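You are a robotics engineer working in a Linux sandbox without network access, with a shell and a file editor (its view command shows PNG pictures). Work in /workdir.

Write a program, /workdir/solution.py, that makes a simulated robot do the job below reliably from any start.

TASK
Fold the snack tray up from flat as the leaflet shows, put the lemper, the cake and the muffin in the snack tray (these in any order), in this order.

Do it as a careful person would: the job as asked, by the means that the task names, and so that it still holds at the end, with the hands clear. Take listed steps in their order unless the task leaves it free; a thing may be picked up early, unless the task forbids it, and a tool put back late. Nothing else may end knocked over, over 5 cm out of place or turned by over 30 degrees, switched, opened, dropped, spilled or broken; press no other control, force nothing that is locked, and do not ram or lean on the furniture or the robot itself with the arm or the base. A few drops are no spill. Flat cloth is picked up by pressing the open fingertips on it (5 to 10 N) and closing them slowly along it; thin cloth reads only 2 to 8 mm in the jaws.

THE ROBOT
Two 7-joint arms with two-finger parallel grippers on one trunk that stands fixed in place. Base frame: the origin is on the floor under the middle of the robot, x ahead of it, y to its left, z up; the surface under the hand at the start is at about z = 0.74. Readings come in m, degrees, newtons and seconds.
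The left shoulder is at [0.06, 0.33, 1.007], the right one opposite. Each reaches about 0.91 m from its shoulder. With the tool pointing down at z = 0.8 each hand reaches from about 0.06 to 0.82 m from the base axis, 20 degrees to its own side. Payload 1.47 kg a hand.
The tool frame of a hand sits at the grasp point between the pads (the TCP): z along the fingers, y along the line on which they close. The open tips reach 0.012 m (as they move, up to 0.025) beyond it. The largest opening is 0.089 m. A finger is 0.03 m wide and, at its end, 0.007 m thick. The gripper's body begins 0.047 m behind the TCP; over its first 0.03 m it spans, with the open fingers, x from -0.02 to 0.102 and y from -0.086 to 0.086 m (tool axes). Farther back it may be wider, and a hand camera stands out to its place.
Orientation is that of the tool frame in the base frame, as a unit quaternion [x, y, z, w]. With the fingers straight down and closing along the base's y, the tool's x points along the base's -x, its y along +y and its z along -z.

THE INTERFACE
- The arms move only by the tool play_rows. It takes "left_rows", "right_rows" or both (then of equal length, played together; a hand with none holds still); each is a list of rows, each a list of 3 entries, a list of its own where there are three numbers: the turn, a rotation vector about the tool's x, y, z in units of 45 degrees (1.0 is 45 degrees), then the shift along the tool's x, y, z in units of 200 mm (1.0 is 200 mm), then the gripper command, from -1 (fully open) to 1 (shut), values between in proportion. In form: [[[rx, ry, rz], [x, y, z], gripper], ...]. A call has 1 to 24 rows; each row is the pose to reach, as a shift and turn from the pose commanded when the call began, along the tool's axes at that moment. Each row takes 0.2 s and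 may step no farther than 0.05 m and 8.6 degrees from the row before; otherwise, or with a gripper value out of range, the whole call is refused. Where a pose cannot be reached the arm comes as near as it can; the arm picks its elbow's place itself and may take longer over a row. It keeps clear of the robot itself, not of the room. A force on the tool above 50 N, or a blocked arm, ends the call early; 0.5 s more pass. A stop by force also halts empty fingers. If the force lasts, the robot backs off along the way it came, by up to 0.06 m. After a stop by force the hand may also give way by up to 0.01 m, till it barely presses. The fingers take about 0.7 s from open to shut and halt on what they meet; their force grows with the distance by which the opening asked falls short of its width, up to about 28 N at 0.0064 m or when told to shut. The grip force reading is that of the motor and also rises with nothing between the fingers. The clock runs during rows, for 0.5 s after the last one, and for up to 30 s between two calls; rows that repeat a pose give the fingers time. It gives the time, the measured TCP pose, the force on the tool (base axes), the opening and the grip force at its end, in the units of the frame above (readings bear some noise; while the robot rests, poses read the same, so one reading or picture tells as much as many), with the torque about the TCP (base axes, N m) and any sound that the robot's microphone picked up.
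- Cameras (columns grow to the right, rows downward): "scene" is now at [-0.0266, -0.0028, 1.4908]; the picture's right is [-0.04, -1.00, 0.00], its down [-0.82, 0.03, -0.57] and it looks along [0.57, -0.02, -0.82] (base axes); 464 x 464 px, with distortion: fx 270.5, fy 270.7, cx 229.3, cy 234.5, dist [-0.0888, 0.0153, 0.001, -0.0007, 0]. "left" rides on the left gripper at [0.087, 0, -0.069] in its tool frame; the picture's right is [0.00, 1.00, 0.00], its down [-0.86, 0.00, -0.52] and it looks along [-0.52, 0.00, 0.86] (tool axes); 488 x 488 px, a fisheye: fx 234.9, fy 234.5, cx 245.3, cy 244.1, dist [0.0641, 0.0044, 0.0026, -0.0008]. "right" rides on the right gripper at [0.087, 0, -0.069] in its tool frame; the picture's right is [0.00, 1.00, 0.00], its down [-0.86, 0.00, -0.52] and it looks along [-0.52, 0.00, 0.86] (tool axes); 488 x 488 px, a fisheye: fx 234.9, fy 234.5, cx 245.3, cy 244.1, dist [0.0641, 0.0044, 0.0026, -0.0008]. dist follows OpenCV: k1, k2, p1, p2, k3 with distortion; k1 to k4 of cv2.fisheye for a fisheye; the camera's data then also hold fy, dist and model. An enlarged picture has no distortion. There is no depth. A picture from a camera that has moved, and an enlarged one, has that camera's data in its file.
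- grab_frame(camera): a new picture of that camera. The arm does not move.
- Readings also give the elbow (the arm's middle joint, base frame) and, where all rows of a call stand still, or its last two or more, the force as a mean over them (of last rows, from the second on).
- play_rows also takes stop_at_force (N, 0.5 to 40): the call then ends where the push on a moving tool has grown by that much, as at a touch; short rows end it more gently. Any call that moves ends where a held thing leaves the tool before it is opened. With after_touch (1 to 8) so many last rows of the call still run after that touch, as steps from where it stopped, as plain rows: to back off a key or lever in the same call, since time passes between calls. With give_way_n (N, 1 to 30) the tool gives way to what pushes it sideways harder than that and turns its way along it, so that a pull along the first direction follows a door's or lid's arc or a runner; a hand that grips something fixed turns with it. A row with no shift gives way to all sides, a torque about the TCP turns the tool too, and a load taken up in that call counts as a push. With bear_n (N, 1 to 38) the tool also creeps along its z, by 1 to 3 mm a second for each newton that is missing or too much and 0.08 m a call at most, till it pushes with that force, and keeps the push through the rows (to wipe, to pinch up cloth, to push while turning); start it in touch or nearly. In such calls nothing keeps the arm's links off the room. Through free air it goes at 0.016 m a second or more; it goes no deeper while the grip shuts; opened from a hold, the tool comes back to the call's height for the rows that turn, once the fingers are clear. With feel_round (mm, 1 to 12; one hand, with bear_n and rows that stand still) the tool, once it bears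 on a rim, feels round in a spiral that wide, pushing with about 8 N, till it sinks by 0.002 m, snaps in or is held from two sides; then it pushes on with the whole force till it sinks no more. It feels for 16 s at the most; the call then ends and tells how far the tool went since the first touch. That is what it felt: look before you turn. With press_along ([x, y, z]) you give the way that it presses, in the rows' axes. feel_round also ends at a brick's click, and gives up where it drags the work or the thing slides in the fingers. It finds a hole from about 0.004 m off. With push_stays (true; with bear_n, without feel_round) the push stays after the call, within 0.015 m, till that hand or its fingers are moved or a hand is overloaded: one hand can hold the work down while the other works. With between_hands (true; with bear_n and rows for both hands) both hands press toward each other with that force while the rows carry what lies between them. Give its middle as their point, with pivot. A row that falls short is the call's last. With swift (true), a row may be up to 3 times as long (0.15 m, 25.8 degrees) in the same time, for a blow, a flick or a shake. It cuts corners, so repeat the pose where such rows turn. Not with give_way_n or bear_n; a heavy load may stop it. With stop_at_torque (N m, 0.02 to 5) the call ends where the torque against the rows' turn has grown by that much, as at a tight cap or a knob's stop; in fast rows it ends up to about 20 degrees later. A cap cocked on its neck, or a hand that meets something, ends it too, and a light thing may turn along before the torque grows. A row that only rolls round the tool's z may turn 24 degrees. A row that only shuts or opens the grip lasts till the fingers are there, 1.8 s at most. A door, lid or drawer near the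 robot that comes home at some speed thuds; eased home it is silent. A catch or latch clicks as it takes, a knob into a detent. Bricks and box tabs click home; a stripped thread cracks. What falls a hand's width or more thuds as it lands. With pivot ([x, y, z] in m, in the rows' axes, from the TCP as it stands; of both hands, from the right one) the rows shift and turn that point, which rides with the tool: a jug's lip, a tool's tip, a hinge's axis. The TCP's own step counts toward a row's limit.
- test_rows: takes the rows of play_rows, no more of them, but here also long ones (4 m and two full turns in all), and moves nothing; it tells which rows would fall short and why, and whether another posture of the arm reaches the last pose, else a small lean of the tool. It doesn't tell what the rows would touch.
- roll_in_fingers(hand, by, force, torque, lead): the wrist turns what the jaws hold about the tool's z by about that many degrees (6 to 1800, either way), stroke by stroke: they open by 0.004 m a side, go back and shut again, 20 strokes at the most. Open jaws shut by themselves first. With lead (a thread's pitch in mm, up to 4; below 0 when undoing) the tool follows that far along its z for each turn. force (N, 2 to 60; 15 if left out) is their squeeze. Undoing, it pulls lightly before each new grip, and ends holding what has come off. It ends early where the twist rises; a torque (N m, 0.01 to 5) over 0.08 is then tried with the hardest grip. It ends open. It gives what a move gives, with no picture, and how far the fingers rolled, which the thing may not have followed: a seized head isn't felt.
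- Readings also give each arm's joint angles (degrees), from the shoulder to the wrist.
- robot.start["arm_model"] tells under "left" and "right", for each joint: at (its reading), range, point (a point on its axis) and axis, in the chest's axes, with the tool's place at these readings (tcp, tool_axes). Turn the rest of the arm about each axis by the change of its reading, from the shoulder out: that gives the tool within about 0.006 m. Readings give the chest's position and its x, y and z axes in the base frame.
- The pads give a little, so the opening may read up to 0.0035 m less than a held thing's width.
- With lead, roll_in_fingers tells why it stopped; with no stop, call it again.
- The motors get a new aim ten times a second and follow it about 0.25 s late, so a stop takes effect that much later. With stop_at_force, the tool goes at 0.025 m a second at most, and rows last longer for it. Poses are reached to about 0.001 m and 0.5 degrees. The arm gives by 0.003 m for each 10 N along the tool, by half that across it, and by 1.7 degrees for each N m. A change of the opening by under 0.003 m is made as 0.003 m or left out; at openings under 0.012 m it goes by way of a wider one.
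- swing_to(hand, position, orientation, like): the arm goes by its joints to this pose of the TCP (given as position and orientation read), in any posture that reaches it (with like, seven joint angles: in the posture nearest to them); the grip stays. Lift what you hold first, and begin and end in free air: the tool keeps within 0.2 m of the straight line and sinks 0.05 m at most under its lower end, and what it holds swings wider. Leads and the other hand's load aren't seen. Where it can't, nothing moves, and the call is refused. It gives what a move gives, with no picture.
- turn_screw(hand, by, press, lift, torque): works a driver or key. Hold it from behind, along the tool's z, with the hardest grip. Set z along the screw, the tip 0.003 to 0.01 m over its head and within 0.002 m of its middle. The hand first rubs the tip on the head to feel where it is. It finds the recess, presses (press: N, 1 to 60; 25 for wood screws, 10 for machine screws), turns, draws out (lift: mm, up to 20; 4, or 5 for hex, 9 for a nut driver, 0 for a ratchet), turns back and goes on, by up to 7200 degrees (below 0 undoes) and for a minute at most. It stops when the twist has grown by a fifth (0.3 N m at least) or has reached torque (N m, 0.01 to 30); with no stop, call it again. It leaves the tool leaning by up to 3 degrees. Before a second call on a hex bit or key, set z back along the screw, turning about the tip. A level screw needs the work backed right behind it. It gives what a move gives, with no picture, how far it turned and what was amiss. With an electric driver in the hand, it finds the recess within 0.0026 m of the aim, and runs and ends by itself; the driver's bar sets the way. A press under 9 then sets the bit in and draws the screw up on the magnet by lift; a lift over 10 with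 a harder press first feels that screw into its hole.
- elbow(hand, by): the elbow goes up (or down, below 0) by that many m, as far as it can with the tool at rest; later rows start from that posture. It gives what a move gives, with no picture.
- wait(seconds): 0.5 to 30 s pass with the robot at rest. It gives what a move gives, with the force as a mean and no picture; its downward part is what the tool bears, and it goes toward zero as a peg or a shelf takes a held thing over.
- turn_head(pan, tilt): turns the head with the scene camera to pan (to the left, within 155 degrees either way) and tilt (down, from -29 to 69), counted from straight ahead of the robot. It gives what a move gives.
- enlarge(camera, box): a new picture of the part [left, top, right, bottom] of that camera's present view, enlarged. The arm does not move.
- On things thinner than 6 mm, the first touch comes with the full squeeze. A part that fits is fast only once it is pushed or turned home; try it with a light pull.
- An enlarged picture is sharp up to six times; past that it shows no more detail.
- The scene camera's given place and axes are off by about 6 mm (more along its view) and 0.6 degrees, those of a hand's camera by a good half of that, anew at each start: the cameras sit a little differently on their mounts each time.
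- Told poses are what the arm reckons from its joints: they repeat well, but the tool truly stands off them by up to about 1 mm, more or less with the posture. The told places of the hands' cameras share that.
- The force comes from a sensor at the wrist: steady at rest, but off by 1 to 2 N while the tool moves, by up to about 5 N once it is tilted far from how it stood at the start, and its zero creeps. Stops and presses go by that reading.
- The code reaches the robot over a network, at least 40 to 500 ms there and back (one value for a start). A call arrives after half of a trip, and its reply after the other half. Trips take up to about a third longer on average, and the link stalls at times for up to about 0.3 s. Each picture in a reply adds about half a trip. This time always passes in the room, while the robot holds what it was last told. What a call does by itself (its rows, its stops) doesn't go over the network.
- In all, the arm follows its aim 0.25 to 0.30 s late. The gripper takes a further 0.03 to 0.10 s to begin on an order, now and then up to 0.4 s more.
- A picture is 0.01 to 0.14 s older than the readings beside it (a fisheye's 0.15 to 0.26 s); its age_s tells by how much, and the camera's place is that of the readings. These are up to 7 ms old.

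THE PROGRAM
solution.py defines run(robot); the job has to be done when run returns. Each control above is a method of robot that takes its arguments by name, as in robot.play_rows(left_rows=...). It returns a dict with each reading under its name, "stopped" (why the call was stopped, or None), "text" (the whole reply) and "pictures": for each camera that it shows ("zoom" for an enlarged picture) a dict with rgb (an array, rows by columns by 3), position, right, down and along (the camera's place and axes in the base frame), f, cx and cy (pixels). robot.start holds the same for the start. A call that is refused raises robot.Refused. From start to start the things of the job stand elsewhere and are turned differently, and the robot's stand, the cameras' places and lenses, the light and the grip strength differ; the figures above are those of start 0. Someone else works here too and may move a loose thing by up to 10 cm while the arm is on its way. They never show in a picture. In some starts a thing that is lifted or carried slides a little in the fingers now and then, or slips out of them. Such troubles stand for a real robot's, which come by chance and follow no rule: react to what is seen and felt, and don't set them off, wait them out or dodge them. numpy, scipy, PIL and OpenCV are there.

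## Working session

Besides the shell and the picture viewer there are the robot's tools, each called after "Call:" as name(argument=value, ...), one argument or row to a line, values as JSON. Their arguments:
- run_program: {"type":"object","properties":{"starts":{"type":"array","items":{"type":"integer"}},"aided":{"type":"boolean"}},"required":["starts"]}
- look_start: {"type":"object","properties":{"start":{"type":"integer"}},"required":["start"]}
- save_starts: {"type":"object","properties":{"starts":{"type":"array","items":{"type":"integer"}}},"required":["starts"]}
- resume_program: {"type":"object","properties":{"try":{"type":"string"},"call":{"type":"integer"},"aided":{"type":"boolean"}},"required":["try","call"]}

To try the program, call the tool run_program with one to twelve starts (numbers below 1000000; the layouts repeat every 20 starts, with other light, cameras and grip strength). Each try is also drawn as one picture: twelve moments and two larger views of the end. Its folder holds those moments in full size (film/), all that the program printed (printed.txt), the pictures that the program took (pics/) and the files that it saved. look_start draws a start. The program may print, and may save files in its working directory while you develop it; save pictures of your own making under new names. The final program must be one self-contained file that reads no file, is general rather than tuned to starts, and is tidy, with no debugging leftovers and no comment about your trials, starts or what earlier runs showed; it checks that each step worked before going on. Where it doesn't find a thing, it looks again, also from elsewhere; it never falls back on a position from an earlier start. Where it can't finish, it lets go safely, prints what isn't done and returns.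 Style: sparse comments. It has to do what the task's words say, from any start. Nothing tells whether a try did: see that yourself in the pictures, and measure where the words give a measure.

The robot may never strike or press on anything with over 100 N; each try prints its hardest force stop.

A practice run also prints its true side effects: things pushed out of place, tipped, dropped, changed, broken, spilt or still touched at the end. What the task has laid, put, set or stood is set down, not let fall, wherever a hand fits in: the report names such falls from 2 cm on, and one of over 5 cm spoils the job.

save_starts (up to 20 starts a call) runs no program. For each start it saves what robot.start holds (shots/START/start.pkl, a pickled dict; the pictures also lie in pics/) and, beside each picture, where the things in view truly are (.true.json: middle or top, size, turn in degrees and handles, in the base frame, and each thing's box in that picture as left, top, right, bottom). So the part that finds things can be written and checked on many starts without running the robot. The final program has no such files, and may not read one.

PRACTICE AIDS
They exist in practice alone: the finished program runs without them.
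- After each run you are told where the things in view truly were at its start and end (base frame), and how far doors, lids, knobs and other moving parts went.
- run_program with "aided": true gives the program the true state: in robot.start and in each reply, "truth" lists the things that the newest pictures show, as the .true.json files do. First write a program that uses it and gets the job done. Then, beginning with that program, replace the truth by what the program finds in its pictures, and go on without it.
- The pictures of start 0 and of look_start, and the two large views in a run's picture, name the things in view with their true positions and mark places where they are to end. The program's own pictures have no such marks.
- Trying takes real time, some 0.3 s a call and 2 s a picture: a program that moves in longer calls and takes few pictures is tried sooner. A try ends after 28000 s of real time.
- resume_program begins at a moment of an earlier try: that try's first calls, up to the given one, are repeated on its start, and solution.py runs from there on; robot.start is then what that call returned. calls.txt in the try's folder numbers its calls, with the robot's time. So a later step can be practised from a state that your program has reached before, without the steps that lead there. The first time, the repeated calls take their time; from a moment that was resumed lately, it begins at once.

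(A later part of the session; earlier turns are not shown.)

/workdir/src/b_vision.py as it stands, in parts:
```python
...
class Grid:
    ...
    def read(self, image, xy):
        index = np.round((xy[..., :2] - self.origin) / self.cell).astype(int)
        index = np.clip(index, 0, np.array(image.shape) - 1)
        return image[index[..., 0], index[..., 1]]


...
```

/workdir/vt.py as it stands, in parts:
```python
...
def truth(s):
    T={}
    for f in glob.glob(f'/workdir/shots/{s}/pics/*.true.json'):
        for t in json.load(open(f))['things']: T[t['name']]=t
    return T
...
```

```bash
cd /workdir && cat src/c_room.py src/d_arms.py
```

```text
# ---------------------------------------------------------------- room to work

def area(corners):
    """Points on the border of a shape and inside it."""
    corners = np.array(corners, float)
    sides = zip(corners, np.roll(corners, -1, 0))
    rim = np.vstack([np.linspace(a, b, int(np.linalg.norm(b - a) / 20) + 1, endpoint=False) for a, b in sides])
    return np.vstack([rim, rim[::2] * 0.7, rim[::4] * 0.35])


class Needs:
    """What a stage of the work asks of the tray's place: bare table, and points that the hands have to reach."""

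    def __init__(self, bare, reaches):
        self.bare, self.reaches = area(bare), reaches


BLANK = area([(u * end, v * end) for end in (1, -1)
                for u, v in ((202, 54), (150, 57), (150, 90), (124, 105), (-124, 105), (-150, 90), (-150, 57), (-202, 54))])
WHOLE_BLANK = Needs(
    [(-250, 20), (-205, 60), (-150, 110), (-40, 128), (10, 128), (150, 110), (205, 60), (245, 0), (245, -100),
     (150, -135), (110, -175), (20, -175), (-20, -140), (-150, -135), (-205, -60), (-250, -20)],
    [('left', (122, 115), 0.21, 0.7), ('left', (-95, -145), 0.3, 0.7),
     ('right', (-122, -115), 0.3, 0.75), ('right', (0, 0), 0.45, 0.74)])
LAST_END = Needs(
    [(-125, 75), (235, 75), (290, 30), (290, -100), (60, -115), (-125, -90)],
    [('left', (98, 0), 0.3, 0.7), ('right', (95, 145), 0.3, 0.71), ('right', (55, 0), 0.3, 0.72)])
FILLING = Needs([(-105, 65), (105, 65), (105, -80), (-105, -80)], [('right', (55, 0), 0.3, 0.72)])


def spread_out(places, local):
    """Tray points (mm) on the table for each row of x, y, yaw."""
    cos, sin = np.cos(np.radians(places[:, 2:])), np.sin(np.radians(places[:, 2:]))
    u, v = np.array(local, float).reshape(-1, 2).T * MM
    return np.dstack([places[:, :1] + cos * u - sin * v, places[:, 1:2] + sin * u + cos * v])


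def lack(margin, wanted):
    """A cost that sets in below the wanted margin and is 1 where none is left."""
    return (np.maximum(wanted - margin, 0) / wanted) ** 2


class Room:
    """How far each spot of the table is from its edge and from other things."""

    def __init__(self, view, place, angles):
        self.grid = Grid((0.5, 0.1), (0.45, 0.65), 3 * MM)
        bare = is_table(*view.sample(self.grid.xy)).astype(np.uint8)
        bare |= cv2.dilate(self.grid.paint(outlines(view, place, angles)), disc(4))
        bare = cv2.morphologyEx(bare, cv2.MORPH_CLOSE, disc(1))
        labels = cv2.connectedComponents(bare)[1]
        bare = (labels == self.grid.read(labels, place.centre)).astype(np.uint8)
        top = self.grid.paint([self.grid.xy[bare > 0]])
        self.to_edge = self.distances(top)
        self.to_things = self.distances(bare | (1 - cv2.erode(top, disc(5))))
        self.shift = np.zeros(2)

    def distances(self, mask):
        inside, outside = (cv2.distanceTransform(m, cv2.DIST_L2, 5) for m in (mask, 1 - mask))
        return (inside - outside) * self.grid.cell

    def margin(self, distances, places, local):
        return self.grid.read(distances, spread_out(places, local) - self.shift).min(1)

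    def reach_margin(self, places, hand, point, least, most):
        far = np.linalg.norm(spread_out(places, point)[:, 0] - SHOULDER[hand][:2], axis=1)
        return np.minimum(far - least, most - far)

    def cost(self, places, needs):
        """Under 0.3 is roomy, over 1 is cramped."""
        cost = lack(self.margin(self.to_things, places, needs.bare), 0.025) + ((places[:, 2] - 90) / 25) ** 2
        cost += lack(self.margin(self.to_edge, places, needs.bare), 0.015)
        return cost + sum(lack(self.reach_margin(places, *reach), 0.06) for reach in needs.reaches)

    def better_place(self, place, needs):
        """A place that suits the work clearly better than the present one, or None."""
        ranges = np.arange(0.34, 0.6, 0.008), np.arange(-0.05, 0.37, 0.008), np.arange(74, 107, 4)
        places = np.vstack([place.xyw, np.stack(np.meshgrid(*ranges), -1).reshape(-1, 3)])
        cost = self.cost(places, needs) + np.linalg.norm(places[:, :2] - place.xyw[:2], axis=1)
        return Place(*places[cost.argmin()]) if cost[0] > cost.min() + 0.15 else None

    def route(self, start, goal, outline, grips):
        """Places from start to goal, bowed away from other things, and the least margin of the hands.

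        grips lists each hand with its point on the tray."""
        t = np.linspace(0, 1, int(start.gap(goal) / 0.004) + 8)[:, None]
        best = (np.inf,)
        for dx in np.arange(-4, 5) * 0.015:
            for dy in np.arange(-4, 5) * 0.015:
                places = start.xyw + (goal.xyw - start.xyw) * t + np.sin(np.pi * t) * (dx, dy, 0)
                margin = np.min([np.minimum(self.reach_margin(places, hand, point, 0.26, 0.71),
                                            self.margin(self.to_edge, places, point) - 0.015)
                                 for hand, point in grips], 0)
                cost = (lack(self.margin(self.to_things, places, outline), 0.03) + lack(margin, 0.04)).mean()
                best = min(best, (13 * cost + np.hypot(dx, dy), dx, dy, margin.min(), places), key=lambda b: b[0])
        return [Place(*p) for p in best[4]], best[3]


# ---------------------------------------------------------------- arms

Pose = namedtuple('Pose', 'p R width')
WIDEST = 0.089
CLEAR = TABLE + 0.11


def tip_reach(width):
    """How far the fingertips stand beyond the TCP at an opening."""
    return np.sqrt(0.055**2 - (0.491 * width - 0.0083)**2) - 0.0301


def upright(camera):
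    """Fingers down, with the hand camera on the given side."""
    return np.column_stack([camera, np.cross(-UP, camera), -UP])


def leaning(R, toward, deg):
    return rotation(np.cross(UP, toward), deg) @ R


def at_tip(tip, R, width=0.0):
    return Pose(tip - R[:, 2] * tip_reach(width), R, width)


def shifted(pose, by):
    return pose._replace(p=pose.p + by)


def raised(pose, height):
    return shifted(pose, UP * max(height - pose.p[2], 0))


def within_reach(hand, tip, R):
    """R, leaned so that the wrist keeps a distance from the shoulder at which the arm moves freely."""
    away = (tip - R[:, 2] * 0.29 - SHOULDER[hand]) * (1, 1, 0)
    far = np.linalg.norm(away)
    return leaning(R, away, np.clip((np.clip(far, 0.3, 0.68) - far) / 0.005, -18, 18))


def twist(hand, pose):
    """How far the hand camera is turned from the side away from the shoulder."""
    return wrapped(bearing(pose.R[:, 0]) - bearing(pose.p - pose.R[:, 2] * 0.29 - SHOULDER[hand]))


def twisted(hand, p, deg, width):
    return Pose(p, upright(heading(bearing(p - SHOULDER[hand]) + deg)), width)


def steps(start, poses, step=0.04):
    """Rows on straight lines from the start through the poses."""
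    out = []
    for a, b in zip([start, *poses], poses):
        turn = Rot.from_matrix(a.R.T @ b.R).as_rotvec()
        n = int(max(np.linalg.norm(b.p - a.p) / step, np.degrees(np.linalg.norm(turn)) / 7.5) - 1e-6) + 1
        out += [Pose(a.p + (b.p - a.p) * k / n, a.R @ Rot.from_rotvec(turn * k / n).as_matrix(), b.width)
                for k in range(1, n + 1)]
    return out


def row(start, pose):
    turn = Rot.from_matrix(start.R.T @ pose.R).as_rotvec(degrees=True) / 45
    shift = start.R.T @ (pose.p - start.p) / 0.2
    return [turn.tolist(), shift.tolist(), float(np.clip(1 - 2 * pose.width / WIDEST, -1, 1))]


class Arms:
    """Both arms, with the pose that each was last told to take."""

    def __init__(self, robot):
        self.robot, self.reading = robot, robot.start
        self.aim = {hand: self.pose(hand) for hand in HANDS}
        self.middle, self.clicks, self.loaded = 0.15, 0, False

    def call(self, name, **arguments):
        try:
            reply = getattr(self.robot, name)(**arguments)
        except self.robot.Refused as refusal:
            raise Trouble(f'{name} was refused: {refusal}')
        if 'left_position' in reply:
            self.reading = reply
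        self.clicks += str(reply.get('heard')).count('click')
        return reply

    def rest(self):
        """Let the arms settle; a hand that is free is then where it was told to be."""
        self.call('wait', seconds=0.5)
        for hand in HANDS:
            if np.linalg.norm(self.force(hand)) < 4:
                self.sync(hand)

    def picture(self, camera):
        self.rest()
        return self.call('grab_frame', camera=camera)['pictures'][camera]

    def pose(self, hand):
        position, orientation, width = (self.reading[f'{hand}_{name}'] for name in ('position', 'orientation', 'gripper_width'))
        return Pose(np.array(position), Rot.from_quat(orientation).as_matrix(), width)

    def tip(self, hand):
        pose = self.pose(hand)
        return pose.p + pose.R[:, 2] * tip_reach(pose.width)

    def force(self, hand):
        return np.array(self.reading[f'{hand}_force'])

    def sync(self, hand):
        self.aim[hand] = self.pose(hand)._replace(width=self.aim[hand].width)

    def play(self, plan, **options):
        """Play a list of rows for each hand in the plan. True if a touch ended it."""
        count = max(map(len, plan.values()))
        plan = {hand: poses + poses[-1:] * (count - len(poses)) for hand, poses in plan.items()}
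        for first in range(0, count, 24):
            part = {hand: poses[first:first + 24] for hand, poses in plan.items()}
            reply = self.call('play_rows', **options,
                              **{f'{hand}_rows': [row(self.aim[hand], p) for p in part[hand]] for hand in part})
            stop = reply['stopped'] or ''
            for hand, poses in part.items():
                short = f'{hand} hand out of reach' in reply['text']
                self.aim[hand] = poses[-1]
                if stop or short or 'bear_n' in options:
                    self.sync(hand)
                if short and not stop and np.linalg.norm(self.aim[hand].p - poses[-1].p) > 0.006:
                    raise Trouble(f'the {hand} arm fell short')
            if 'as was asked' in stop:
                return True
            if 'left the tool' in stop and not self.loaded:
                rest = first + int(re.search(r'row (\d+)', stop)[1])
                return rest < count and self.play(
                    {hand: steps(self.aim[hand], poses[rest:]) for hand, poses in plan.items()}, **options)
            if stop:
                raise Trouble(stop)
        return False

    def move(self, hand, *poses, step=0.04, **options):
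        return self.play({hand: steps(self.aim[hand], poses, step)}, **options)

    def grip(self, hand, width, rows=2):
        self.play({hand: [self.aim[hand]._replace(width=width)] * rows})

    def bear(self, hand, poses, force, along=-UP):
        """Play rows while pushing with a force, which stays on afterwards."""
        self.play({hand: poses}, bear_n=force, press_along=(self.aim[hand].R.T @ along).tolist(), push_stays=True)

    def lower(self, hand, pose, force=3):
        """Come down to a pose, gently at the end. True if something was touched on the way."""
        near = shifted(pose, UP * 0.014)
        rows = steps(self.aim[hand], [near], 0.005) if self.aim[hand].p[2] > near.p[2] else [self.aim[hand]]
        return self.play({hand: rows + steps(rows[-1], [pose], 0.0025)}, stop_at_force=force)

    def land(self, hand, pose):
        """Come down till the fingers touch what is expected at that pose."""
        if not self.lower(hand, shifted(pose, -UP * 0.006)) or self.aim[hand].p[2] > pose.p[2] + 0.005:
            raise Trouble(f'the {hand} hand did not land where it should')

    def rise(self, hand, height=CLEAR):
        if self.aim[hand].p[2] < height - 0.02:
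            self.move(hand, shifted(self.aim[hand], UP * 0.015), step=0.005)
            self.sync(hand)
            self.move(hand, raised(self.aim[hand], height))

    def swing(self, hand, pose):
        """Go by the joints, and end with the elbow straight up."""
        joints = [-SIDE[hand] * bearing(pose.p - SHOULDER[hand]), 10, 0, 125, 0, 45, SIDE[hand] * twist(hand, pose)]
        reply = self.call('swing_to', hand=hand, position=pose.p.tolist(),
                          orientation=Rot.from_matrix(pose.R).as_quat().tolist(), like=[float(j) for j in joints])
        self.sync(hand)
        if reply['stopped']:
            raise Trouble(reply['stopped'])

    def aside(self, hand):
        """Withdraw to the hand's own side of the tray."""
        spot = np.array([0.38, self.middle + SIDE[hand] * 0.27, TABLE + 0.17])
        if np.linalg.norm(self.aim[hand].p - spot) > 0.03:
            self.rise(hand)
            aim = self.aim[hand]
            self.move(hand, twisted(hand, spot, np.clip(twist(hand, aim), -150, 150), aim.width))

    def turn_for(self, hand, pose):
        """Where the wrist has far to turn for a pose, turn it aside, clear of the other hand."""
        if abs(twist(hand, pose) - twist(hand, self.aim[hand])) > 50:
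            self.aside(hand)
            self.swing(hand, twisted(hand, self.aim[hand].p, np.clip(twist(hand, pose), -150, 150), 0))

    def travel(self, hand, pose, height=CLEAR):
        """Go to a pose over the top of what is on the table."""
        self.turn_for(hand, pose)
        self.rise(hand, height)
        rows = steps(self.aim[hand], [raised(pose, height)])
        left = rows[-1].p[2] - pose.p[2]
        while left > 1e-4:
            left = max(left - np.clip(left * 0.4, 0.006, 0.03), 0)
            rows.append(shifted(pose, UP * left))
        self.play({hand: rows})
```

```bash
cd /workdir && cat src/e_tray.py
```

```text
# ---------------------------------------------------------------- finding and shifting the tray

def slack_of(angles):
    """The folded creases, each with how far its angle may be off."""
    return {crease: 4.0 if angle > 80 else 12.0 for crease, angle in angles.items() if angle}


class Tray:
    """What is known of the tray: its place, the angles of its creases and the room round it."""

    def __init__(self, arms):
        self.arms, self.angles, self.room = arms, {}, None
        self.place = Place(0.5, 0.15, 90)
        self.mounts = {camera: np.zeros(6) for camera in (*HANDS, 'scene')}

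    def view(self, camera):
        return View(self.arms.picture(camera), self.mounts[camera])

    def settle(self, place):
        self.place, self.arms.middle = place, place.centre[1]

    def survey(self):
        """With the hands out of the way, find the tray and the free table in the head's picture."""
        arms = self.arms
        for hand in HANDS:
            spot = np.array([0.36, 0.52 * SIDE[hand], 1.02])
            if arms.aim[hand].p[2] < 0.95:
                arms.aside(hand)
                arms.move(hand, twisted(hand, spot, twist(hand, arms.aim[hand]), arms.aim[hand].width))
            arms.swing(hand, twisted(hand, spot, -60 * SIDE[hand], 0))
        for pan, tilt in ((0, 55), (20, 55), (-20, 55), (0, 45), (0, 65)):
            arms.call('turn_head', pan=pan, tilt=tilt)
            view = self.view('scene')
            place, score = search_tray(view, Place(0.5, 0.15, 90), self.angles, (0.25, 0.35), range(-90, 90, 5))
            place, _, agreement = fit_tray([view], place, self.angles, {})
            if score > 1.0 and agreement > 0.5:
                break
        else:
            raise Trouble('the tray was not found')
        self.room = Room(view, place, self.angles)
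        self.settle(place)
        if self.look('left', 0, 0, -place.u) > 0.04:
            raise Trouble('the tray was moved')
        self.room.shift = (self.place.centre - place.centre)[:2]

    def measure(self, *hands):
        """Refine the place from the hands' pictures. Returns how far it changed."""
        views, before = [self.view(hand) for hand in hands], self.place
        place, angles, agreement = fit_tray(views, before, self.angles, slack_of(self.angles))
        if agreement < 0.7:
            guess = search_tray(views[0], before, self.angles, 0.13, range(-40, 41, 4))[0]
            other = fit_tray(views, guess, self.angles, slack_of(self.angles))
            place, angles, agreement = max((place, angles, agreement), other, key=lambda fit: fit[2])
        if agreement < 0.45:
            raise Trouble('the tray does not look as it should')
        self.settle(place)
        self.seen = angles
        return place.gap(before)

    def hover(self, hand, u, v, camera, height=130, width=0.0):
        point = self.place(u, v, height)
        return Pose(point, within_reach(hand, point, upright(camera)), width)

    def look(self, hand, u, v, camera, width=0.0):
        self.arms.travel(hand, self.hover(hand, u, v, camera, width=width))
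        return self.measure(hand)

    def calibrate(self):
        """Learn how the hand cameras sit from views of the flat blank from several sides."""
        arms, place, pictures = self.arms, self.place, []
        for hand in HANDS:
            arms.aside(hand)
        for hand, cameras in (('right', (place.u, -place.v, -place.u)), ('left', (-place.u, -place.v, place.u))):
            for camera, height in zip(cameras, (150, 190, 130)):
                pose = shifted(self.hover(hand, 30 * SIDE[hand], 0, camera, height), -camera * 0.02)
                arms.move(hand, pose)
                pictures.append((hand, self.view(hand).pic))
            arms.aside(hand)
        place, mounts, agreement = fit_mounts(pictures, place)
        if agreement < 0.7:
            raise Trouble('the views of the blank do not agree')
        self.mounts.update(mounts)
        self.settle(place)


def notch_pose(place, hand, side, gap, height):
    """A hand's fingers in the notch between an ear and the end flap of the flat blank."""
    tip = place(SIDE[hand] * (163 + gap), SIDE[hand] * side * (70 + gap), height)
    R = upright(-place.u * SIDE[hand])
    return at_tip(tip, within_reach(hand, tip, R) if height > 60 else R, 0.014)


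def cage_route(tray, goal):
    """The diagonal of the blank that the hands reach best, the route, and the hands' margin."""
    def route(side):
        grips = [(hand, (SIDE[hand] * 175, SIDE[hand] * side * 82)) for hand in HANDS]
        return side, *tray.room.route(tray.place, goal, BLANK, grips)

    return max(route(1), route(-1), key=lambda plan: plan[2])


def drag_blank(tray, goal):
    """Draw the blank toward the goal under the left hand's fingertips."""
    arms, place = tray.arms, tray.place
    pose = at_tip(place(0, 0, CARD), upright(-place.u), 0.06)
    arms.travel('left', shifted(pose, UP * 0.014))
    arms.land('left', pose)
    way = goal.centre - place.centre
    end = shifted(arms.aim['left'], unit(way) * min(np.linalg.norm(way), 0.07))
    arms.bear('left', [arms.aim['left']] * 3 + steps(arms.aim['left'], [end], 0.01), 6)
    tray.settle(Place(*(place.centre + (end.p - pose.p) * 0.7)[:2], place.yaw))
    tray.look('left', 0, 0, -place.u)


def shift_blank(tray):
    """Slide the flat blank to a place with room for folding, caged by both hands in opposite notches."""
    arms = tray.arms
    goal = tray.room.better_place(tray.place, WHOLE_BLANK)
    if goal is None:
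        return
    for _ in range(2):
        if cage_route(tray, goal)[2] < 0:
            drag_blank(tray, goal)
    side = cage_route(tray, goal)[0]
    for hand in HANDS:
        arms.travel(hand, notch_pose(tray.place, hand, side, 12, 90))
    if tray.measure(*HANDS) > 0.02:
        raise Trouble('the blank was moved')
    for hand in HANDS:
        arms.move(hand, notch_pose(tray.place, hand, side, 12, 40), notch_pose(tray.place, hand, side, 12, 14), step=0.02)
        arms.land(hand, notch_pose(tray.place, hand, side, 12, 0))
    way = [(tray.place, 8), (tray.place, 4)] + [(place, 1) for place in cage_route(tray, goal)[1]] + [(goal, 8)] * 2
    arms.play({hand: [notch_pose(place, hand, side, gap, (arms.tip(hand)[2] - TABLE) / MM) for place, gap in way]
               for hand in HANDS}, bear_n=3)
    arms.play({hand: steps(arms.aim[hand], [notch_pose(goal, hand, side, 8, 90)]) for hand in HANDS})
    tray.settle(goal)
    tray.measure(*HANDS)
```

```bash
cd /workdir && cat src/f_fold.py src/z_dev.py full.py e.py tr.sh
```

```text
# ---------------------------------------------------------------- folding

class Hinge:
    """One hand at a crease. Points are (a, z): millimetres outward from the crease and above it."""

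    def __init__(self, arms, hand, origin, out, camera):
        self.arms, self.hand, self.origin, self.out, self.camera = arms, hand, origin, out, camera
        self.sign = np.sign(upright(camera)[:, 1] @ out)

    def pose(self, point, lean, width, offset, across=0):
        """Puts the fingertips' point that lies `offset` outward from their middle at `point`."""
        R = leaning(upright(self.camera), self.out, lean)
        tip = self.origin + (self.out * point[0] + UP * point[1] + self.camera * across) * MM
        return at_tip(tip - R[:, 1] * self.sign * offset * MM, R, width * MM)

    def outer_pad(self, point, lean, width):
        return self.pose(point, lean, width, width / 2)

    def inner_pad(self, point, lean, width, across):
        return self.pose(point, lean, width, -width / 2, across)

    def knuckle(self, point, lean, width=0, across=0):
        """The back of the inner finger's tip."""
        return self.pose(point, lean, width, -width / 2 - 7, across)

    def pad_at(self, side):
        """Where the outer (1) or the inner (-1) pad's tip is."""
        pose = self.arms.pose(self.hand)
        d = self.arms.tip(self.hand) + pose.R[:, 1] * self.sign * side * pose.width / 2 - self.origin
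        return np.array([d @ self.out, d[2]]) / MM

    def lift_edge(self, start, width, force, turns):
        """Press on a flat panel's edge and carry it up round the crease, so that it stays ajar."""
        arms, hand, lean = self.arms, self.hand, 7
        arms.travel(hand, self.outer_pad((start, 13), lean, width))
        arms.land(hand, self.outer_pad((start, -1.5), lean, width))
        arms.move(hand, self.outer_pad((43, self.pad_at(1)[1] - 0.3), lean, width), step=0.0015)
        arms.bear(hand, [arms.aim[hand]] * 4, min(force, 11), -self.out)
        sideways = np.cross(UP, self.out)
        for turn in turns:
            radius, angle = np.linalg.norm(self.pad_at(1)), bearing(self.pad_at(1))
            if not 40 < radius < 52:
                raise Trouble("the finger lost the card's edge")
            tilt = 2 if turn >= 8 and force > 10 else 0
            rows = [self.outer_pad(polar(radius, angle + turn * k), lean + tilt * k, width) for k in np.arange(1, 6) / 5]
            ease = (arms.aim[hand].p - rows[0].p) @ sideways + np.clip(arms.force(hand) @ sideways / 1200, -0.004, 0.004)
            a, z = polar(1, angle + turn * 0.6)
            arms.bear(hand, [shifted(pose, sideways * ease) for pose in rows], force, -self.out * a - UP * z)
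            lean += tilt
        arms.move(hand, self.outer_pad(self.pad_at(1) + (16, 8), lean, width), self.outer_pad((61, 30), lean, width), step=0.004)
        arms.sync(hand)


class Hold:
    """One hand pressing the tray's floor to the table, braced against the push that is to come."""

    def __init__(self, tray, hand, point, camera, lean, force, brace):
        arms = self.arms = tray.arms
        self.hand, self.force, self.shift = hand, force, np.zeros(3)
        arms.aside(OTHER[hand])
        pose = at_tip(tray.place(*point, CARD), leaning(upright(camera), tray.place.u * SIDE[hand], lean))
        arms.travel(hand, shifted(pose, UP * (0.06 if tray.angles else 0.014)))
        arms.land(hand, shifted(pose, UP * 0.004))
        arms.bear(hand, [arms.aim[hand]] * 6, force)
        for _ in range(2):
            by = (arms.force(hand) - brace) * (1, 1, 0) / 1500
            if np.linalg.norm(by) > MM:
                self.slide(by)

    def slide(self, by):
        aim = self.arms.aim[self.hand]
        self.arms.bear(self.hand, steps(aim, [shifted(aim, by)], 0.004) + [shifted(aim, by)] * 2, self.force)
        self.shift += by

    def release(self):
        if np.linalg.norm(self.shift) > MM:
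            self.slide(-self.shift)
        self.arms.rise(self.hand)


def confirm(moved):
    if moved > 0.012:
        raise Trouble('the tray was moved')


def fold_wall(tray, side):
    """Raise a long wall and bend it far over, so that it springs back to upright."""
    arms, hand = tray.arms, 'right' if side == NEAR else 'left'
    end, crease = SIDE[hand], ('wall', side)
    out = tray.place.v * side
    hold = Hold(tray, OTHER[hand], (-5 * end, -15 * side), -out, 27, 32, -out * 9.5)
    confirm(tray.look(hand, 40 * end, 80 * side, tray.place.u * end, 0.035))
    place = tray.place

    def hinge_at(u):
        return Hinge(arms, hand, place(u * end, WALL_CREASE * side, CARD / 2), place.v * side, place.u * end)

    hinge_at(15).lift_edge(54, 35, 16, (0, 4, 5, 5, 6, 8, 10, 12))
    hinge = hinge_at(65)
    arms.play({hand: steps(arms.aim[hand], [hinge.knuckle((60, 40), 20)] * 2)})
    arms.move(hand, hinge.knuckle((56, 9), 20), step=0.01)
    arc = [(44, a, 20) for a in (12, 20, 30, 40, 50)] + [(40, a, 20) for a in range(60, 121, 10)]
    arms.move(hand, *[hinge.knuckle(polar(r, a), lean) for r, a, lean in arc + [(41, 130, 16), (42, 140, 12), (42, 150, 8)]],
              step=0.007)
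    for force in (16, 24, 28):
        inward = hinge.out * np.clip(-33 - hinge.pad_at(1)[0], -4, 4) * MM
        arms.bear(hand, [shifted(arms.aim[hand], inward)] * 5, force)
    arms.move(hand, *[hinge.knuckle(polar(38, a), 10) for a in range(160, 79, -10)],
              hinge.knuckle((15, 37), 15), hinge.knuckle((20, 80), 15))
    tray.angles.update({crease: 90, ('ear', 1, side): -41, ('ear', -1, side): -41})
    tray.look(hand, 80 * end, 60 * side, place.u * end)
    arms.aside(hand)
    hold.release()


EAR_PATH = [(42, -20), (48, -5), (48, 10), (35, 24), (16, 31), (2, 36), (-7, 34), (-15, 27)]


def fold_ears(tray, hand):
    """Sweep both ears of one end inward with the shut fingers, far past square."""
    arms, end = tray.arms, SIDE[hand]
    out = tray.place.u * end
    hold = Hold(tray, OTHER[hand], (-45 * end, 0), -out, 22, 28, out * 3)
    confirm(tray.look(hand, 110 * end, 0, out))
    place = tray.place
    for side in (NEAR, FAR):
        def peg(outward, inward, z=12):
            tip = place((EAR_CREASE + outward) * end, (WALL_CREASE - inward) * side, z)
            return at_tip(tip, within_reach(hand, tip, upright(place.u * end)))

        arms.travel(hand, peg(28, -58))
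        arms.move(hand, *[peg(*point) for point in EAR_PATH], step=0.008)
        arms.move(hand, peg(2, 36), peg(16, 31), peg(36, 30), peg(36, 30, 70), step=0.015)
        tray.angles.update({('ear', end, side): 75, ('wall', side): 85})
    tray.look(hand, 110 * end, 0, out)
    arms.aside(hand)
    hold.release()


def roll_end(hinge):
    """Stand the end flap up, bend it over the ears and push its inner wall down. It ends between the fingers."""
    arms, hand = hinge.arms, hinge.hand
    arms.move(hand, hinge.knuckle(polar(116, 15), 20))
    arms.move(hand, hinge.knuckle(polar(108, 4), 20), step=0.01)
    arc = [(95, 5), (90, 9)] + [(88, a) for a in range(16, 105, 8)]
    arms.move(hand, *[hinge.knuckle(polar(*point), 20) for point in arc], step=0.013)
    for point, *grip in (((-27, 82), 19, 28, 5), ((-33, 72), 17, 56, 15), ((-36, 62), 15, 56, 25), ((-37, 55), 15, 56, 31)):
        arms.move(hand, hinge.knuckle(point, *grip), step=0.004)
    for way in ((((-30, 46), 14, 52), ((-29, 42), 10, 32)), (((-30, 30), 5, 32), ((-31, 20), 0, 33), ((-31, 5), 0, 33))):
        arms.move(hand, *[hinge.inner_pad(*point, 31) for point in way], step=0.004)
    close_on_wall(hinge)


def close_on_wall(hinge):
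    """Shut the fingers from the inside, rising a little so that the tabs clear the floor."""
    arms, hand = hinge.arms, hinge.hand
    if np.linalg.norm(arms.force(hand)) > 15:
        raise Trouble('the end flap jammed')
    arms.play({hand: [hinge.inner_pad((2 - width, 8.5 - width / 10), 0, width, 31) for width in (29, 25, 21, 17, 13, 13)]})
    arms.move(hand, *[hinge.inner_pad((-3.2, 7), 0, 0, 31)] * 2)
    if arms.pose(hand).width > 0.0125:
        raise Trouble('the inner wall did not come upright')


def lock_end(hinge):
    """While one hand works the inner wall to and fro, the other presses the wall's top till both tabs click."""
    arms, hand, helper = hinge.arms, hinge.hand, OTHER[hinge.hand]
    R = leaning(upright(-hinge.camera), -hinge.camera, 27)
    over = hinge.origin + hinge.out * ((arms.pose(hand).p - hinge.origin) @ hinge.out)
    pose = at_tip(over - hinge.camera * 0.047 + UP * 0.06 - R[:, 0] * 0.015, R)
    arms.travel(helper, shifted(pose, UP * 0.02 - hinge.out * 0.06 - hinge.camera * 0.01), CLEAR + 0.01)
    arms.move(helper, pose, step=0.015)

    def press(force):
        ease = np.clip(arms.force(helper) * (1, 1, 0) / 1300, -0.004, 0.004)
        arms.bear(helper, [shifted(arms.aim[helper], ease)] * 4, force)

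    press(8)
    for force in (12, 20, 28, 35):
        for width in (0.013, 0):
            if arms.clicks < 2:
                press(force)
            if arms.clicks < 2:
                arms.grip(hand, width, 3)
    press(20)
    arms.rise(helper)
    arms.aside(helper)
    arms.grip(hand, 0.028, 3)
    arms.rise(hand)
    if arms.clicks < 2:
        raise Trouble('the tabs did not click home')


def fold_end(tray, hand):
    arms, end = tray.arms, SIDE[hand]
    out = tray.place.u * end
    hold = Hold(tray, OTHER[hand], (-45 * end, 0), -out, 8 if ('outer', -end) in tray.angles else 22, 28, out * 3)
    confirm(tray.look(hand, 160 * end, 0, -tray.place.v * end, 0.03))
    place = tray.place

    def hinge_at(u):
        return Hinge(arms, hand, place(u * end, 0, CARD / 2), place.u * end, -place.v * end)

    hinge_at(150).lift_edge(57, 30, 8, (5, 6, 8, 12, 12, 10))
    arms.clicks = 0
    roll_end(hinge_at(END_CREASE))
    hold.release()
    lock_end(hinge_at(END_CREASE))
    tray.angles.update({(name, end): 90 for name in ('outer', 'top', 'inner')})
    tray.angles.update({crease: 89 for side in (NEAR, FAR) for crease in (('ear', end, side), ('wall', side))})
    tray.look(hand, 60 * end, 0, -place.v * end, 0.028)


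# ---- development hooks (not part of the program)
import time as _time
from PIL import Image as _Image
np.set_printoptions(suppress=True, precision=4, linewidth=200)
_log = open('trace.txt', 'w')
_T = {}
_n = [0]
def _note(reply):
    tr = reply.get('truth')
    if tr:
        for t in (tr['things'] if isinstance(tr, dict) else tr): _T[t['name']] = t
def _true_place():
    T = _T['snack tray']; yaw = T['yaw']
    if np.sin(np.radians(yaw)) < 0: yaw += 180
    return Place(*T['centre'][:2], yaw % 360)
def _true_angles():
    if 'snack tray' not in _T: return {}
    flip = np.sin(np.radians(_T['snack tray']['yaw'])) < 0
    s = -1 if flip else 1; out = {}
    g = lambda n: _T.get('snack tray ' + n, {}).get('now', 0)
    for side, n in ((s, 'back'), (-s, 'front')):
        out['wall', side] = g(n + ' wall')
        for end, e in ((s, 'right'), (-s, 'left')): out['ear', end, side] = g(f'{e} {n} ear')
    for end, e in ((s, 'right'), (-s, 'left')):
        out['outer', end], out['top', end], out['inner', end] = g(e + ' outer wall'), g(e + ' wall top'), g(e + ' inner wall')
    return out
def _fmt(a):
    f = lambda *ks: '/'.join(f'{a.get(k, 0):.0f}' for k in ks)
    return (f"W {f(('wall', 1), ('wall', -1))} L {f(('ear', 1, 1), ('ear', 1, -1))} {f(('outer', 1), ('top', 1), ('inner', 1))}"
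            f" R {f(('ear', -1, 1), ('ear', -1, -1))} {f(('outer', -1), ('top', -1), ('inner', -1))}")
def _state():
    if 'snack tray' not in _T: return ''
    return f"{_true_place().xyw} tilt {_T['snack tray']['tilt']} {_fmt(_true_angles())}"
def log(*a):
    print(*a, file=_log, flush=True)
_call = Arms.call
def _traced(self, name, **kw):
    import sys
    f = sys._getframe(1); chain = []
    while f and f.f_code.co_name != 'run' and len(chain) < 12:
        if f.f_code.co_name not in ('play', 'move', 'attempt', 'picture', '_measure', '<listcomp>', '<lambda>'): chain.append(f.f_code.co_name)
        f = f.f_back
    if not _T: _note(self.robot.start)
    try: r = _call(self, name, **kw)
    except Trouble as e:
        log('REFUSED', name, chain, e); raise
    _note(r); _n[0] += 1
    if name in ('wait', 'grab_frame'): return r
    hands = [h for h in HANDS if h + '_rows' in kw or kw.get('hand') == h]
    R = self.reading; s = f"#{_n[0]} {R['time_s']} {'.'.join(chain[::-1])}"
    for h in hands:
        tip = self.tip(h); loc = _true_place().local(tip) if 'snack tray' in _T else (tip - (0, 0, TABLE)) * 1000
        s += f" {h[0].upper()} {np.round(loc, 1)} w{R[h + '_gripper_width'] * 1000:.1f} g{R[h + '_grip_force']} F{R[h + '_force']} q{np.round(R[h + '_joint angles']).astype(int).tolist()}"
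    s += ' | ' + _state()
    if r.get('heard'): s += ' HEARD ' + str(r['heard'])
    if r['stopped']: s += ' STOP ' + r['stopped'][11:75]
    s += ''.join(' SHORT ' + l[50:170] for l in r['text'].split('\n') if 'out of reach' in l)
    log(s); return r
Arms.call = _traced
def _draw(view, place, angles):
    im = view.pic['rgb'].copy()
    for c in panels(angles):
        n = len(c) // 2; P = place.points((c[:n] + c[n:]) / 2)
        P = np.vstack([np.linspace(P[i], P[(i + 1) % n], 8) for i in range(n)])
        q = view.pixels(P); q = q[q[:, 0] > -90]
        if len(q): cv2.polylines(im, [np.round(q * 16).astype(np.int32)], False, (255, 0, 0), 1, cv2.LINE_AA, 4)
    return im
def _err(place):
    if 'snack tray' not in _T: return str(place.xyw)
    t = _true_place(); return f"err {np.round(t.local(place.centre)[:2], 1)} {place.yaw - t.yaw:.1f}"
_fit = fit_tray
def fit_tray(views, place, angles, slack):
    out = _fit(views, place, angles, slack)
    log(f"  FIT @{_n[0]} {_err(out[0])} agree {out[2]:.2f} moved {out[0].gap(place) * 1000:.1f} seen {_fmt(out[1])} | {_state()}")
    _Image.fromarray(np.hstack([_draw(v, out[0], out[1]) for v in views])).save(f'fit_{_n[0]:03d}.jpg')
    return out
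_fitm = fit_mounts
def fit_mounts(pictures, place):
    out = _fitm(pictures, place); log(f"  MOUNTS {_err(out[0])} {out[0].xyw} agree {out[2]:.2f}", {k: v.round(2).tolist() for k, v in out[1].items()}); return out
def resumed(robot, mounts={}):
    _note(robot.start); arms = Arms(robot); tray = Tray(arms); tray.settle(_true_place())
    for h in HANDS:
        if arms.aim[h].width < 0.003: arms.aim[h] = arms.aim[h]._replace(width=0.0)
    tray.angles = {k: v for k, v in _true_angles().items() if abs(v) > 5}
    tray.mounts.update({k: np.array(v) for k, v in mounts.items()})
    return arms, tray
def run(robot):
    arms=Arms(robot); tray=Tray(arms)
    try:
        tray.survey(); shift_blank(tray); tray.calibrate()
        fold_wall(tray,NEAR); fold_wall(tray,FAR); fold_ears(tray,'left'); fold_ears(tray,'right')
        fold_end(tray,'right'); fold_end(tray,'left')
    except Trouble as e: print('TROUBLE',e)
def run(robot):
    arms,tray=resumed(robot); place=tray.place; hand='right'; end=-1
    arms.aim[hand]=arms.aim[hand]._replace(width=0.032)
    hinge=Hinge(arms, hand, place(END_CREASE * end, 0, CARD / 2), place.u * end, -place.v * end)
    try:
        arms.move(hand, *[hinge.inner_pad(*point, 31) for point in (((-30, 30), 5, 32), ((-31, 20), 0, 33), ((-31, 5), 0, 33))], step=0.004)
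        close_on_wall(hinge); arms.rise('left'); lock_end(hinge); tray.look(hand, 60 * end, 0, -place.v * end, 0.028)
    except Trouble as e: print('TROUBLE',e)
#!/bin/bash
# tr.sh RUN [from [to]] : compact trace
f=$(ls -d /workdir/runs/$1*/ | head -1)trace.txt
awk -v a=${2:-0} -v b=${3:-99999} '/^#/{n=substr($1,2)+0} n>=a && n<=b' $f | sed -E 's/ tilt 0//; s/\[ +/[/g; s/ +\]/]/g; s/  +/ /g; s/STOP row [0-9]+ \([a-z]+ hand\): the force on the tool changed.*/TOUCH/; s/STOP row [0-9]+ \([a-z]+ hand\): the held thing.*/LEFT/; s/-0([\/ ])/0\1/g; s/fold_//; s/, /,/g; s/ g[0-9.]+ F/ F/g'
```

```bash
cd /workdir && cat vt.py && ls shots/0 shots/0/pics && cat shots/0/pics/000_scene.true.json | head -c 3500; ls runs | tail -15; nproc; free -g
```

```text
import json, glob, pickle, time, sys
from PIL import Image
for f in ('a_base','b_vision','c_room'):
    try: exec(open(f'/workdir/src/{f}.py').read())
    except FileNotFoundError: pass
np.set_printoptions(suppress=True, precision=4, linewidth=200)
def load(f):
    d=json.load(open(f.replace('.png','.json')))
    d={k:(np.array(v) if isinstance(v,list) else v) for k,v in d.items()}
    d['rgb']=np.array(Image.open(f).convert('RGB')); return d
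def truth(s):
    T={}
    for f in glob.glob(f'/workdir/shots/{s}/pics/*.true.json'):
        for t in json.load(open(f))['things']: T[t['name']]=t
    return T
def draw(view,place,angles,scale=1.0):
    im=cv2.resize(view.pic['rgb'],None,fx=scale,fy=scale,interpolation=cv2.INTER_CUBIC)
    for c in panels(angles):
        n=len(c)//2; P=place.points((c[:n]+c[n:])/2)
        P=np.vstack([np.linspace(P[i],P[(i+1)%n],8) for i in range(n)])
        q=view.pixels(P); q=(q[q[:,0]>-90]+0.5)*scale-0.5
        if len(q): cv2.polylines(im,[np.round(q*16).astype(np.int32)],False,(255,0,0),1,cv2.LINE_AA,4)
    return im
def sheet(ims,cols,out='/workdir/v/a.png'):
    ims=list(ims); ims+= [np.zeros_like(ims[0])]*(-len(ims)%cols)
    Image.fromarray(np.vstack([np.hstack(ims[i:i+cols]) for i in range(0,len(ims),cols)])).save(out)
shots/0:
pics
start.pkl

shots/0/pics:
000_left.json
000_left.png
000_left.true.json
000_right.json
000_right.png
000_right.true.json
000_scene.json
000_scene.png
000_scene.true.json
{"time_s": 0.0, "things": [{"name": "snack tray", "centre": [0.48, 0.072, 0.741], "size": [0.196, 0.113, 0.003], "yaw": 112.0, "tilt": 0, "foot_top_z": [0.74, 0.743], "box": [172, 221, 239, 267]}, {"name": "lemper", "centre": [0.573, -0.264, 0.766], "size": [0.038, 0.06, 0.034], "yaw": 174.0, "tilt": 0, "foot_top_z": [0.749, 0.783], "box": [291, 207, 311, 220]}, {"name": "snack tray inside", "top": [0.477, 0.071, 0.743], "size": [0.152, 0.086], "yaw": 112.0}, {"name": "cake", "centre": [0.495, -0.259, 0.765], "size": [0.06, 0.03, 0.032], "yaw": 89.0, "tilt": 0, "foot_top_z": [0.749, 0.78], "box": [293, 225, 314, 238]}, {"name": "muffin", "centre": [0.418, -0.253, 0.767], "size": [0.044, 0.043, 0.036], "yaw": 86.0, "tilt": 0, "foot_top_z": [0.749, 0.785], "box": [299, 244, 314, 258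]}, {"name": "snack tray back wall", "centre": [0.406, 0.041, 0.741], "moves": "turns", "axis": [-0.38, 0.92, 0.0], "pivot": [0.428, 0.051, 0.741], "now": -0.0, "shut_open": [90.0, 0.0], "box": [183, 246, 244, 279]}, {"name": "snack tray right outer wall", "centre": [0.434, 0.186, 0.741], "moves": "turns", "axis": [0.92, 0.38, 0.0], "pivot": [0.443, 0.163, 0.741], "now": 0.0, "shut_open": [90.0, 0.0], "box": [157, 239, 182, 272]}, {"name": "snack tray front wall", "centre": [0.555, 0.103, 0.741], "moves": "turns", "axis": [0.38, -0.92, 0.0], "pivot": [0.533, 0.094, 0.741], "now": -0.0, "shut_open": [90.0, 0.0], "box": [169, 211, 224, 239]}, {"name": "snack tray right back ear", "centre": [0.361, 0.152, 0.741], "handles": [[0.358, 0.172, 0.741]], "moves": "turns", "axis": [0.92, 0.38, 0.0], "pivot": [0.369, 0.129, 0.741], "now": -0.0, "shut_open": [90.0, 0.0], "box": [168, 267, 188, 281]}, {"name": "snack tray right wall top", "centre": [0.423, 0.211, 0.741], "moves": "turns", "axis": [0.92, 0.38, 0.0], "pivot": [0.424, 0.208, 0.741], "now": -0.0, "shut_open": [90.0, 0.0], "box": [156, 246, 168, 272]}, {"name": "snack tray right front ear", "centre": [0.508, 0.213, 0.741], "handles": [[0.497, 0.23, 0.741]], "moves": "turns", "axis": [0.92, 0.38, 0.0], "pivot": [0.519, 0.191, 0.741], "now": 0.0, "shut_open": [90.0, 0.0], "box": [156, 229, 172, 244]}, {"name": "snack tray right inner wall", "centre": [0.413, 0.236, 0.741], "handles": [[0.407, 0.25, 0.741]], "moves": "turns", "axis": [0.92, 0.38, 0.0], "pivot": [0.422, 0.214, 0.741], "now": -0.0, "shut_open": [90.0, 0.0], "box": [144, 246, 166, 277]}, {"name": "snack tray left outer wall", "centre": [0.527, -0.041, 0.741], "moves": "turns", "axis": [-0.92, -0.38, 0.0], "pivot": [0.518, -0.019, 0.741], "now": 0.0, "shut_open":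 [90.0, 0.0], "box": [226, 216, 252, 245]}, {"name": "snack tray left back ear", "centre": [0.453, -0.068, 0.741], "handles": [[0.464, -0.085, 0.741]], "moves": "turns", "axis": [-0.92, -0.38, 0.0], "pivot": [0.441, -0.046, 0.741], "now": 0.0, "shut_open": [90.0, 0.0], "box": [239, 241, 255, 256]}, {"name": "snack tray left front ear", "centre": [0.599, -0.008, 0.741], "handles": [[0.603, -0.028, 0.741]], "moves": "turns", "axis": [-0.92, -0.38, 0.0], "pivot": [0.592, 0.016, 0.741], "now": -0.0, "shut_open": [90.0, 0.0], "box": [219, 209, 237, 221]}, {"name": "snack tray left wall top", "centre": [0.537, -0.066, 0.741], "moves": "turns", "axis": [-0.92, -0.38, 0.0], "pivot": [0.536, -0.063, 0.741], "now": -0.0, "shut_open": [90.0, 0.0], "box": [238, 216, 252, 239]}]}037_start18
038_start18
039_start18
040_start18
041_start6
041_start9
042_start9
043_start9
044_start13
045_start13
046_start13
047_start13
048_start13
049_start13
050_start13
2
               total        used        free      shared  buff/cache   available
Mem:               3           0           3           0           0           3
Swap:              0           0           0
```

View /workdir/start0/pics/000_scene.png

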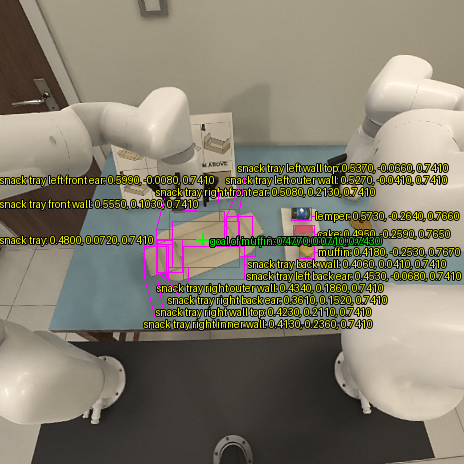

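```bash
cd /workdir && cat > t.py <<'E'
exec(open('vt.py').read())
for s in range(20):
    T=truth(s); 
    print(s,' | '.join(f"{n[:6]} {np.round(np.array(T[n]['centre'][:2])*1000).astype(int)} {T[n]['yaw']:.0f} {np.round(np.array(T[n]['size'])*1000).astype(int)}" for n in ('lemper','cake','muffin') if n in T), '| tray',T['snack tray']['centre'][:2],T['snack tray']['yaw'], [n for n in T if not n.startswith('snack') and n not in ('lemper','cake','muffin')])
E
python3 t.py; ls runs/039_start18 runs/039_start18/pics runs/040_start18/pics | head -80; cat runs/040_start18/printed.txt | head -60
```

```text
0 lemper [ 573 -264] 174 [38 60 34] | cake [ 495 -259] 89 [60 30 32] | muffin [ 418 -253] 86 [44 43 36] | tray [0.48, 0.072] 112.0 []
1 lemper [ 334 -109] 10 [38 60 34] | cake [410 -92] -75 [60 30 32] | muffin [485 -75] -78 [44 43 36] | tray [0.442, 0.268] -75.0 ['cake board', 'sieve disc', 'tray leaflet', 'pulp bag']
2 lemper [508   4] -138 [38 60 34] | cake [452 -50] 137 [60 30 32] | muffin [ 396 -103] 134 [44 43 36] | tray [0.448, 0.285] -84.0 ['cake board']
3 lemper [ 375 -201] 24 [38 60 34] | cake [ 445 -166] -61 [60 30 32] | muffin [ 514 -132] -64 [44 43 36] | tray [0.452, 0.145] -63.0 []
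4 lemper [663 -93] -156 [38 60 34] | cake [ 593 -128] 119 [60 30 32] | muffin [ 524 -163] 116 [44 43 36] | tray [0.558, 0.193] -71.0 ['cake board']
5 lemper [ 574 -153] 87 [38 60 34] | cake [576 -75] 2 [60 30 32] | muffin [577   2] -1 [44 43 36] | tray [0.473, 0.256] 66.0 ['cake board', 'sieve disc']
6 lemper [ 651 -121] 158 [38 60 34] | cake [578 -94] 73 [60 30 32] | muffin [505 -68] 70 [44 43 36] | tray [0.473, 0.249] 29.0 ['cake board', 'sieve disc']
7 lemper [ 451 -269] -9 [38 60 34] | cake [ 529 -278] -94 [60 30 32] | muffin [ 605 -286] -97 [44 43 36] | tray [0.459, 0.085] -104.0 ['cake board']
8 lemper [ 397 -174] -23 [38 60 34] | cake [ 470 -202] -108 [60 30 32] | muffin [ 542 -229] -111 [44 43 36] | tray [0.387, 0.126] -123.0 ['cake board', 'tray leaflet']
9 lemper [ 534 -196] 146 [38 60 34] | cake [ 468 -154] 61 [60 30 32] | muffin [ 402 -113] 58 [44 43 36] | tray [0.575, 0.287] 132.0 ['cake board']
10 lemper [ 601 -211] -28 [38 60 34] | cake [ 672 -244] -113 [60 30 32] | muffin [ 741 -278] -116 [44 43 36] | tray [0.627, 0.088] -79.0 ['cake board', 'sieve disc']
11 lemper [ 585 -124] -64 [38 60 34] | cake [ 622 -193] -149 [60 30 32] | muffin [ 658 -261] -152 [44 43 36] | tray [0.48, 0.211] 33.0 ['cake board']
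12 lemper [ 348 -107] -53 [38 60 34] | cake [ 397 -167] -138 [60 30 32] | muffin [ 446 -227] -141 [44 43 36] | tray [0.372, 0.129] -141.0 ['cake board', 'sieve disc']
13 lemper [ 638 -244] 146 [38 60 34] | cake [ 572 -202] 61 [60 30 32] | muffin [ 507 -161] 58 [44 43 36] | tray [0.474, 0.124] -105.0 []
14 lemper [469 -61] -36 [38 60 34] | cake [ 534 -105] -121 [60 30 32] | muffin [ 598 -147] -124 [44 43 36] | tray [0.455, 0.299] -89.0 ['tray leaflet', 'cake board']
15 lemper [ 485 -250] 87 [38 60 34] | cake [ 487 -172] 2 [60 30 32] | muffin [489 -95] -1 [44 43 36] | tray [0.466, 0.274] -85.0 ['cake board']
16 lemper [616 -50] -142 [38 60 34] | cake [ 556 -100] 133 [60 30 32] | muffin [ 497 -150] 130 [44 43 36] | tray [0.464, 0.262] 85.0 ['cake board']
17 lemper [ 484 -169] -119 [38 60 34] | cake [ 448 -238] 156 [60 30 32] | muffin [ 413 -306] 153 [44 43 36] | tray [0.389, 0.193] 106.0 ['cake board', 'tray leaflet']
18 lemper [ 517 -145] -60 [38 60 34] | cake [ 558 -211] -145 [60 30 32] | muffin [ 599 -276] -148 [44 43 36] | tray [0.427, 0.116] 94.0 []
19 lemper [ 403 -128] 59 [38 60 34] | cake [442 -61] -26 [60 30 32] | muffin [480   6] -29 [44 43 36] | tray [0.466, 0.257] -61.0 ['cake board', 'sieve disc']
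runs/039_start18:
calls.txt
film
film.png
pics
printed.txt
solution.py

runs/039_start18/pics:
000_left.json
000_left.png
000_right.json
000_right.png
000_scene.json
000_scene.png
013_right.json
013_right.png
017_right.json
017_right.png
029_right.json
029_right.png
033_right.json
033_right.png
047_right.json
047_right.png
050_right.json
050_right.png

runs/040_start18/pics:
007_right.json
007_right.png
008_right.json
008_right.png
010_right.json
010_right.png
012_right.json
012_right.png
014_right.json
014_right.png
016_right.json
016_right.png
018_right.json
018_right.png
s t=12.9 r p=[ 0.5521 -0.2121  0.8775] err=[0. 0. 0.] aerr=0.0 F=[0.0, -0.1, -0.2] w=0.05 stop=None
12.9 [0.5521, -0.2121, 0.8775] 0.05 [0.0, -0.1, -0.2] [0.558, -0.211, 0.765] -145.0 0
12.9 [0.5521, -0.2121, 0.8775] 0.05 [0.0, -0.1, -0.2] [0.558, -0.211, 0.765] -145.0 0
14.1 [0.5581, -0.211, 0.8497] 0.05 [0.3, 0.2, -0.2] [0.558, -0.211, 0.765] -145.0 0
14.9 [0.5577, -0.2109, 0.8353] 0.05 [-0.1, -0.1, -0.3] [0.581, -0.232, 0.765] -142.0 0
15.8 [0.5573, -0.2108, 0.819] 0.05 [-0.1, 0.0, -0.2] [0.581, -0.232, 0.765] -142.0 0
16.6 [0.558, -0.2112, 0.8095] 0.05 [0.3, -0.1, 0.0] [0.581, -0.232, 0.765] -142.0 0
17.5 [0.5586, -0.211, 0.8007] 0.05 [-1.5, -0.7, 4.3] [0.581, -0.232, 0.763] -142.0 0
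```

```bash
cd /workdir && cat mont.py; python3 mont.py v/a.png 4 400 runs/040_start18/pics/007_right.png runs/040_start18/pics/010_right.png runs/040_start18/pics/014_right.png runs/040_start18/pics/016_right.png runs/039_start18/pics/013_right.png runs/039_start18/pics/017_right.png runs/039_start18/pics/029_right.png runs/039_start18/pics/033_right.png; ls runs/*/pics/*scene.png | tail -20
```

```text
import sys
from PIL import Image
out,cols,size=sys.argv[1],int(sys.argv[2]),int(sys.argv[3])
fs=sys.argv[4:]
rows=(len(fs)+cols-1)//cols
W=Image.new('RGB',(size*cols,size*rows))
for k,f in enumerate(fs):
    im=Image.open(f).convert('RGB'); s=size/max(im.size)
    W.paste(im.resize((int(im.size[0]*s),int(im.size[1]*s)),Image.LANCZOS),(size*(k%cols),size*(k//cols)))
W.save(out)
runs/022_start18/pics/000_scene.png
runs/026_start18/pics/000_scene.png
runs/027_start18/pics/000_scene.png
runs/028_start18/pics/023_scene.png
runs/029_start18/pics/000_scene.png
runs/039_start18/pics/000_scene.png
runs/041_start6/pics/000_scene.png
runs/041_start6/pics/002_scene.png
runs/041_start6/pics/046_scene.png
runs/041_start9/pics/000_scene.png
runs/041_start9/pics/002_scene.png
runs/041_start9/pics/046_scene.png
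runs/042_start9/pics/000_scene.png
runs/042_start9/pics/006_scene.png
runs/043_start9/pics/000_scene.png
runs/043_start9/pics/006_scene.png
runs/044_start13/pics/000_scene.png
runs/044_start13/pics/006_scene.png
runs/046_start13/pics/000_scene.png
runs/046_start13/pics/006_scene.png
```

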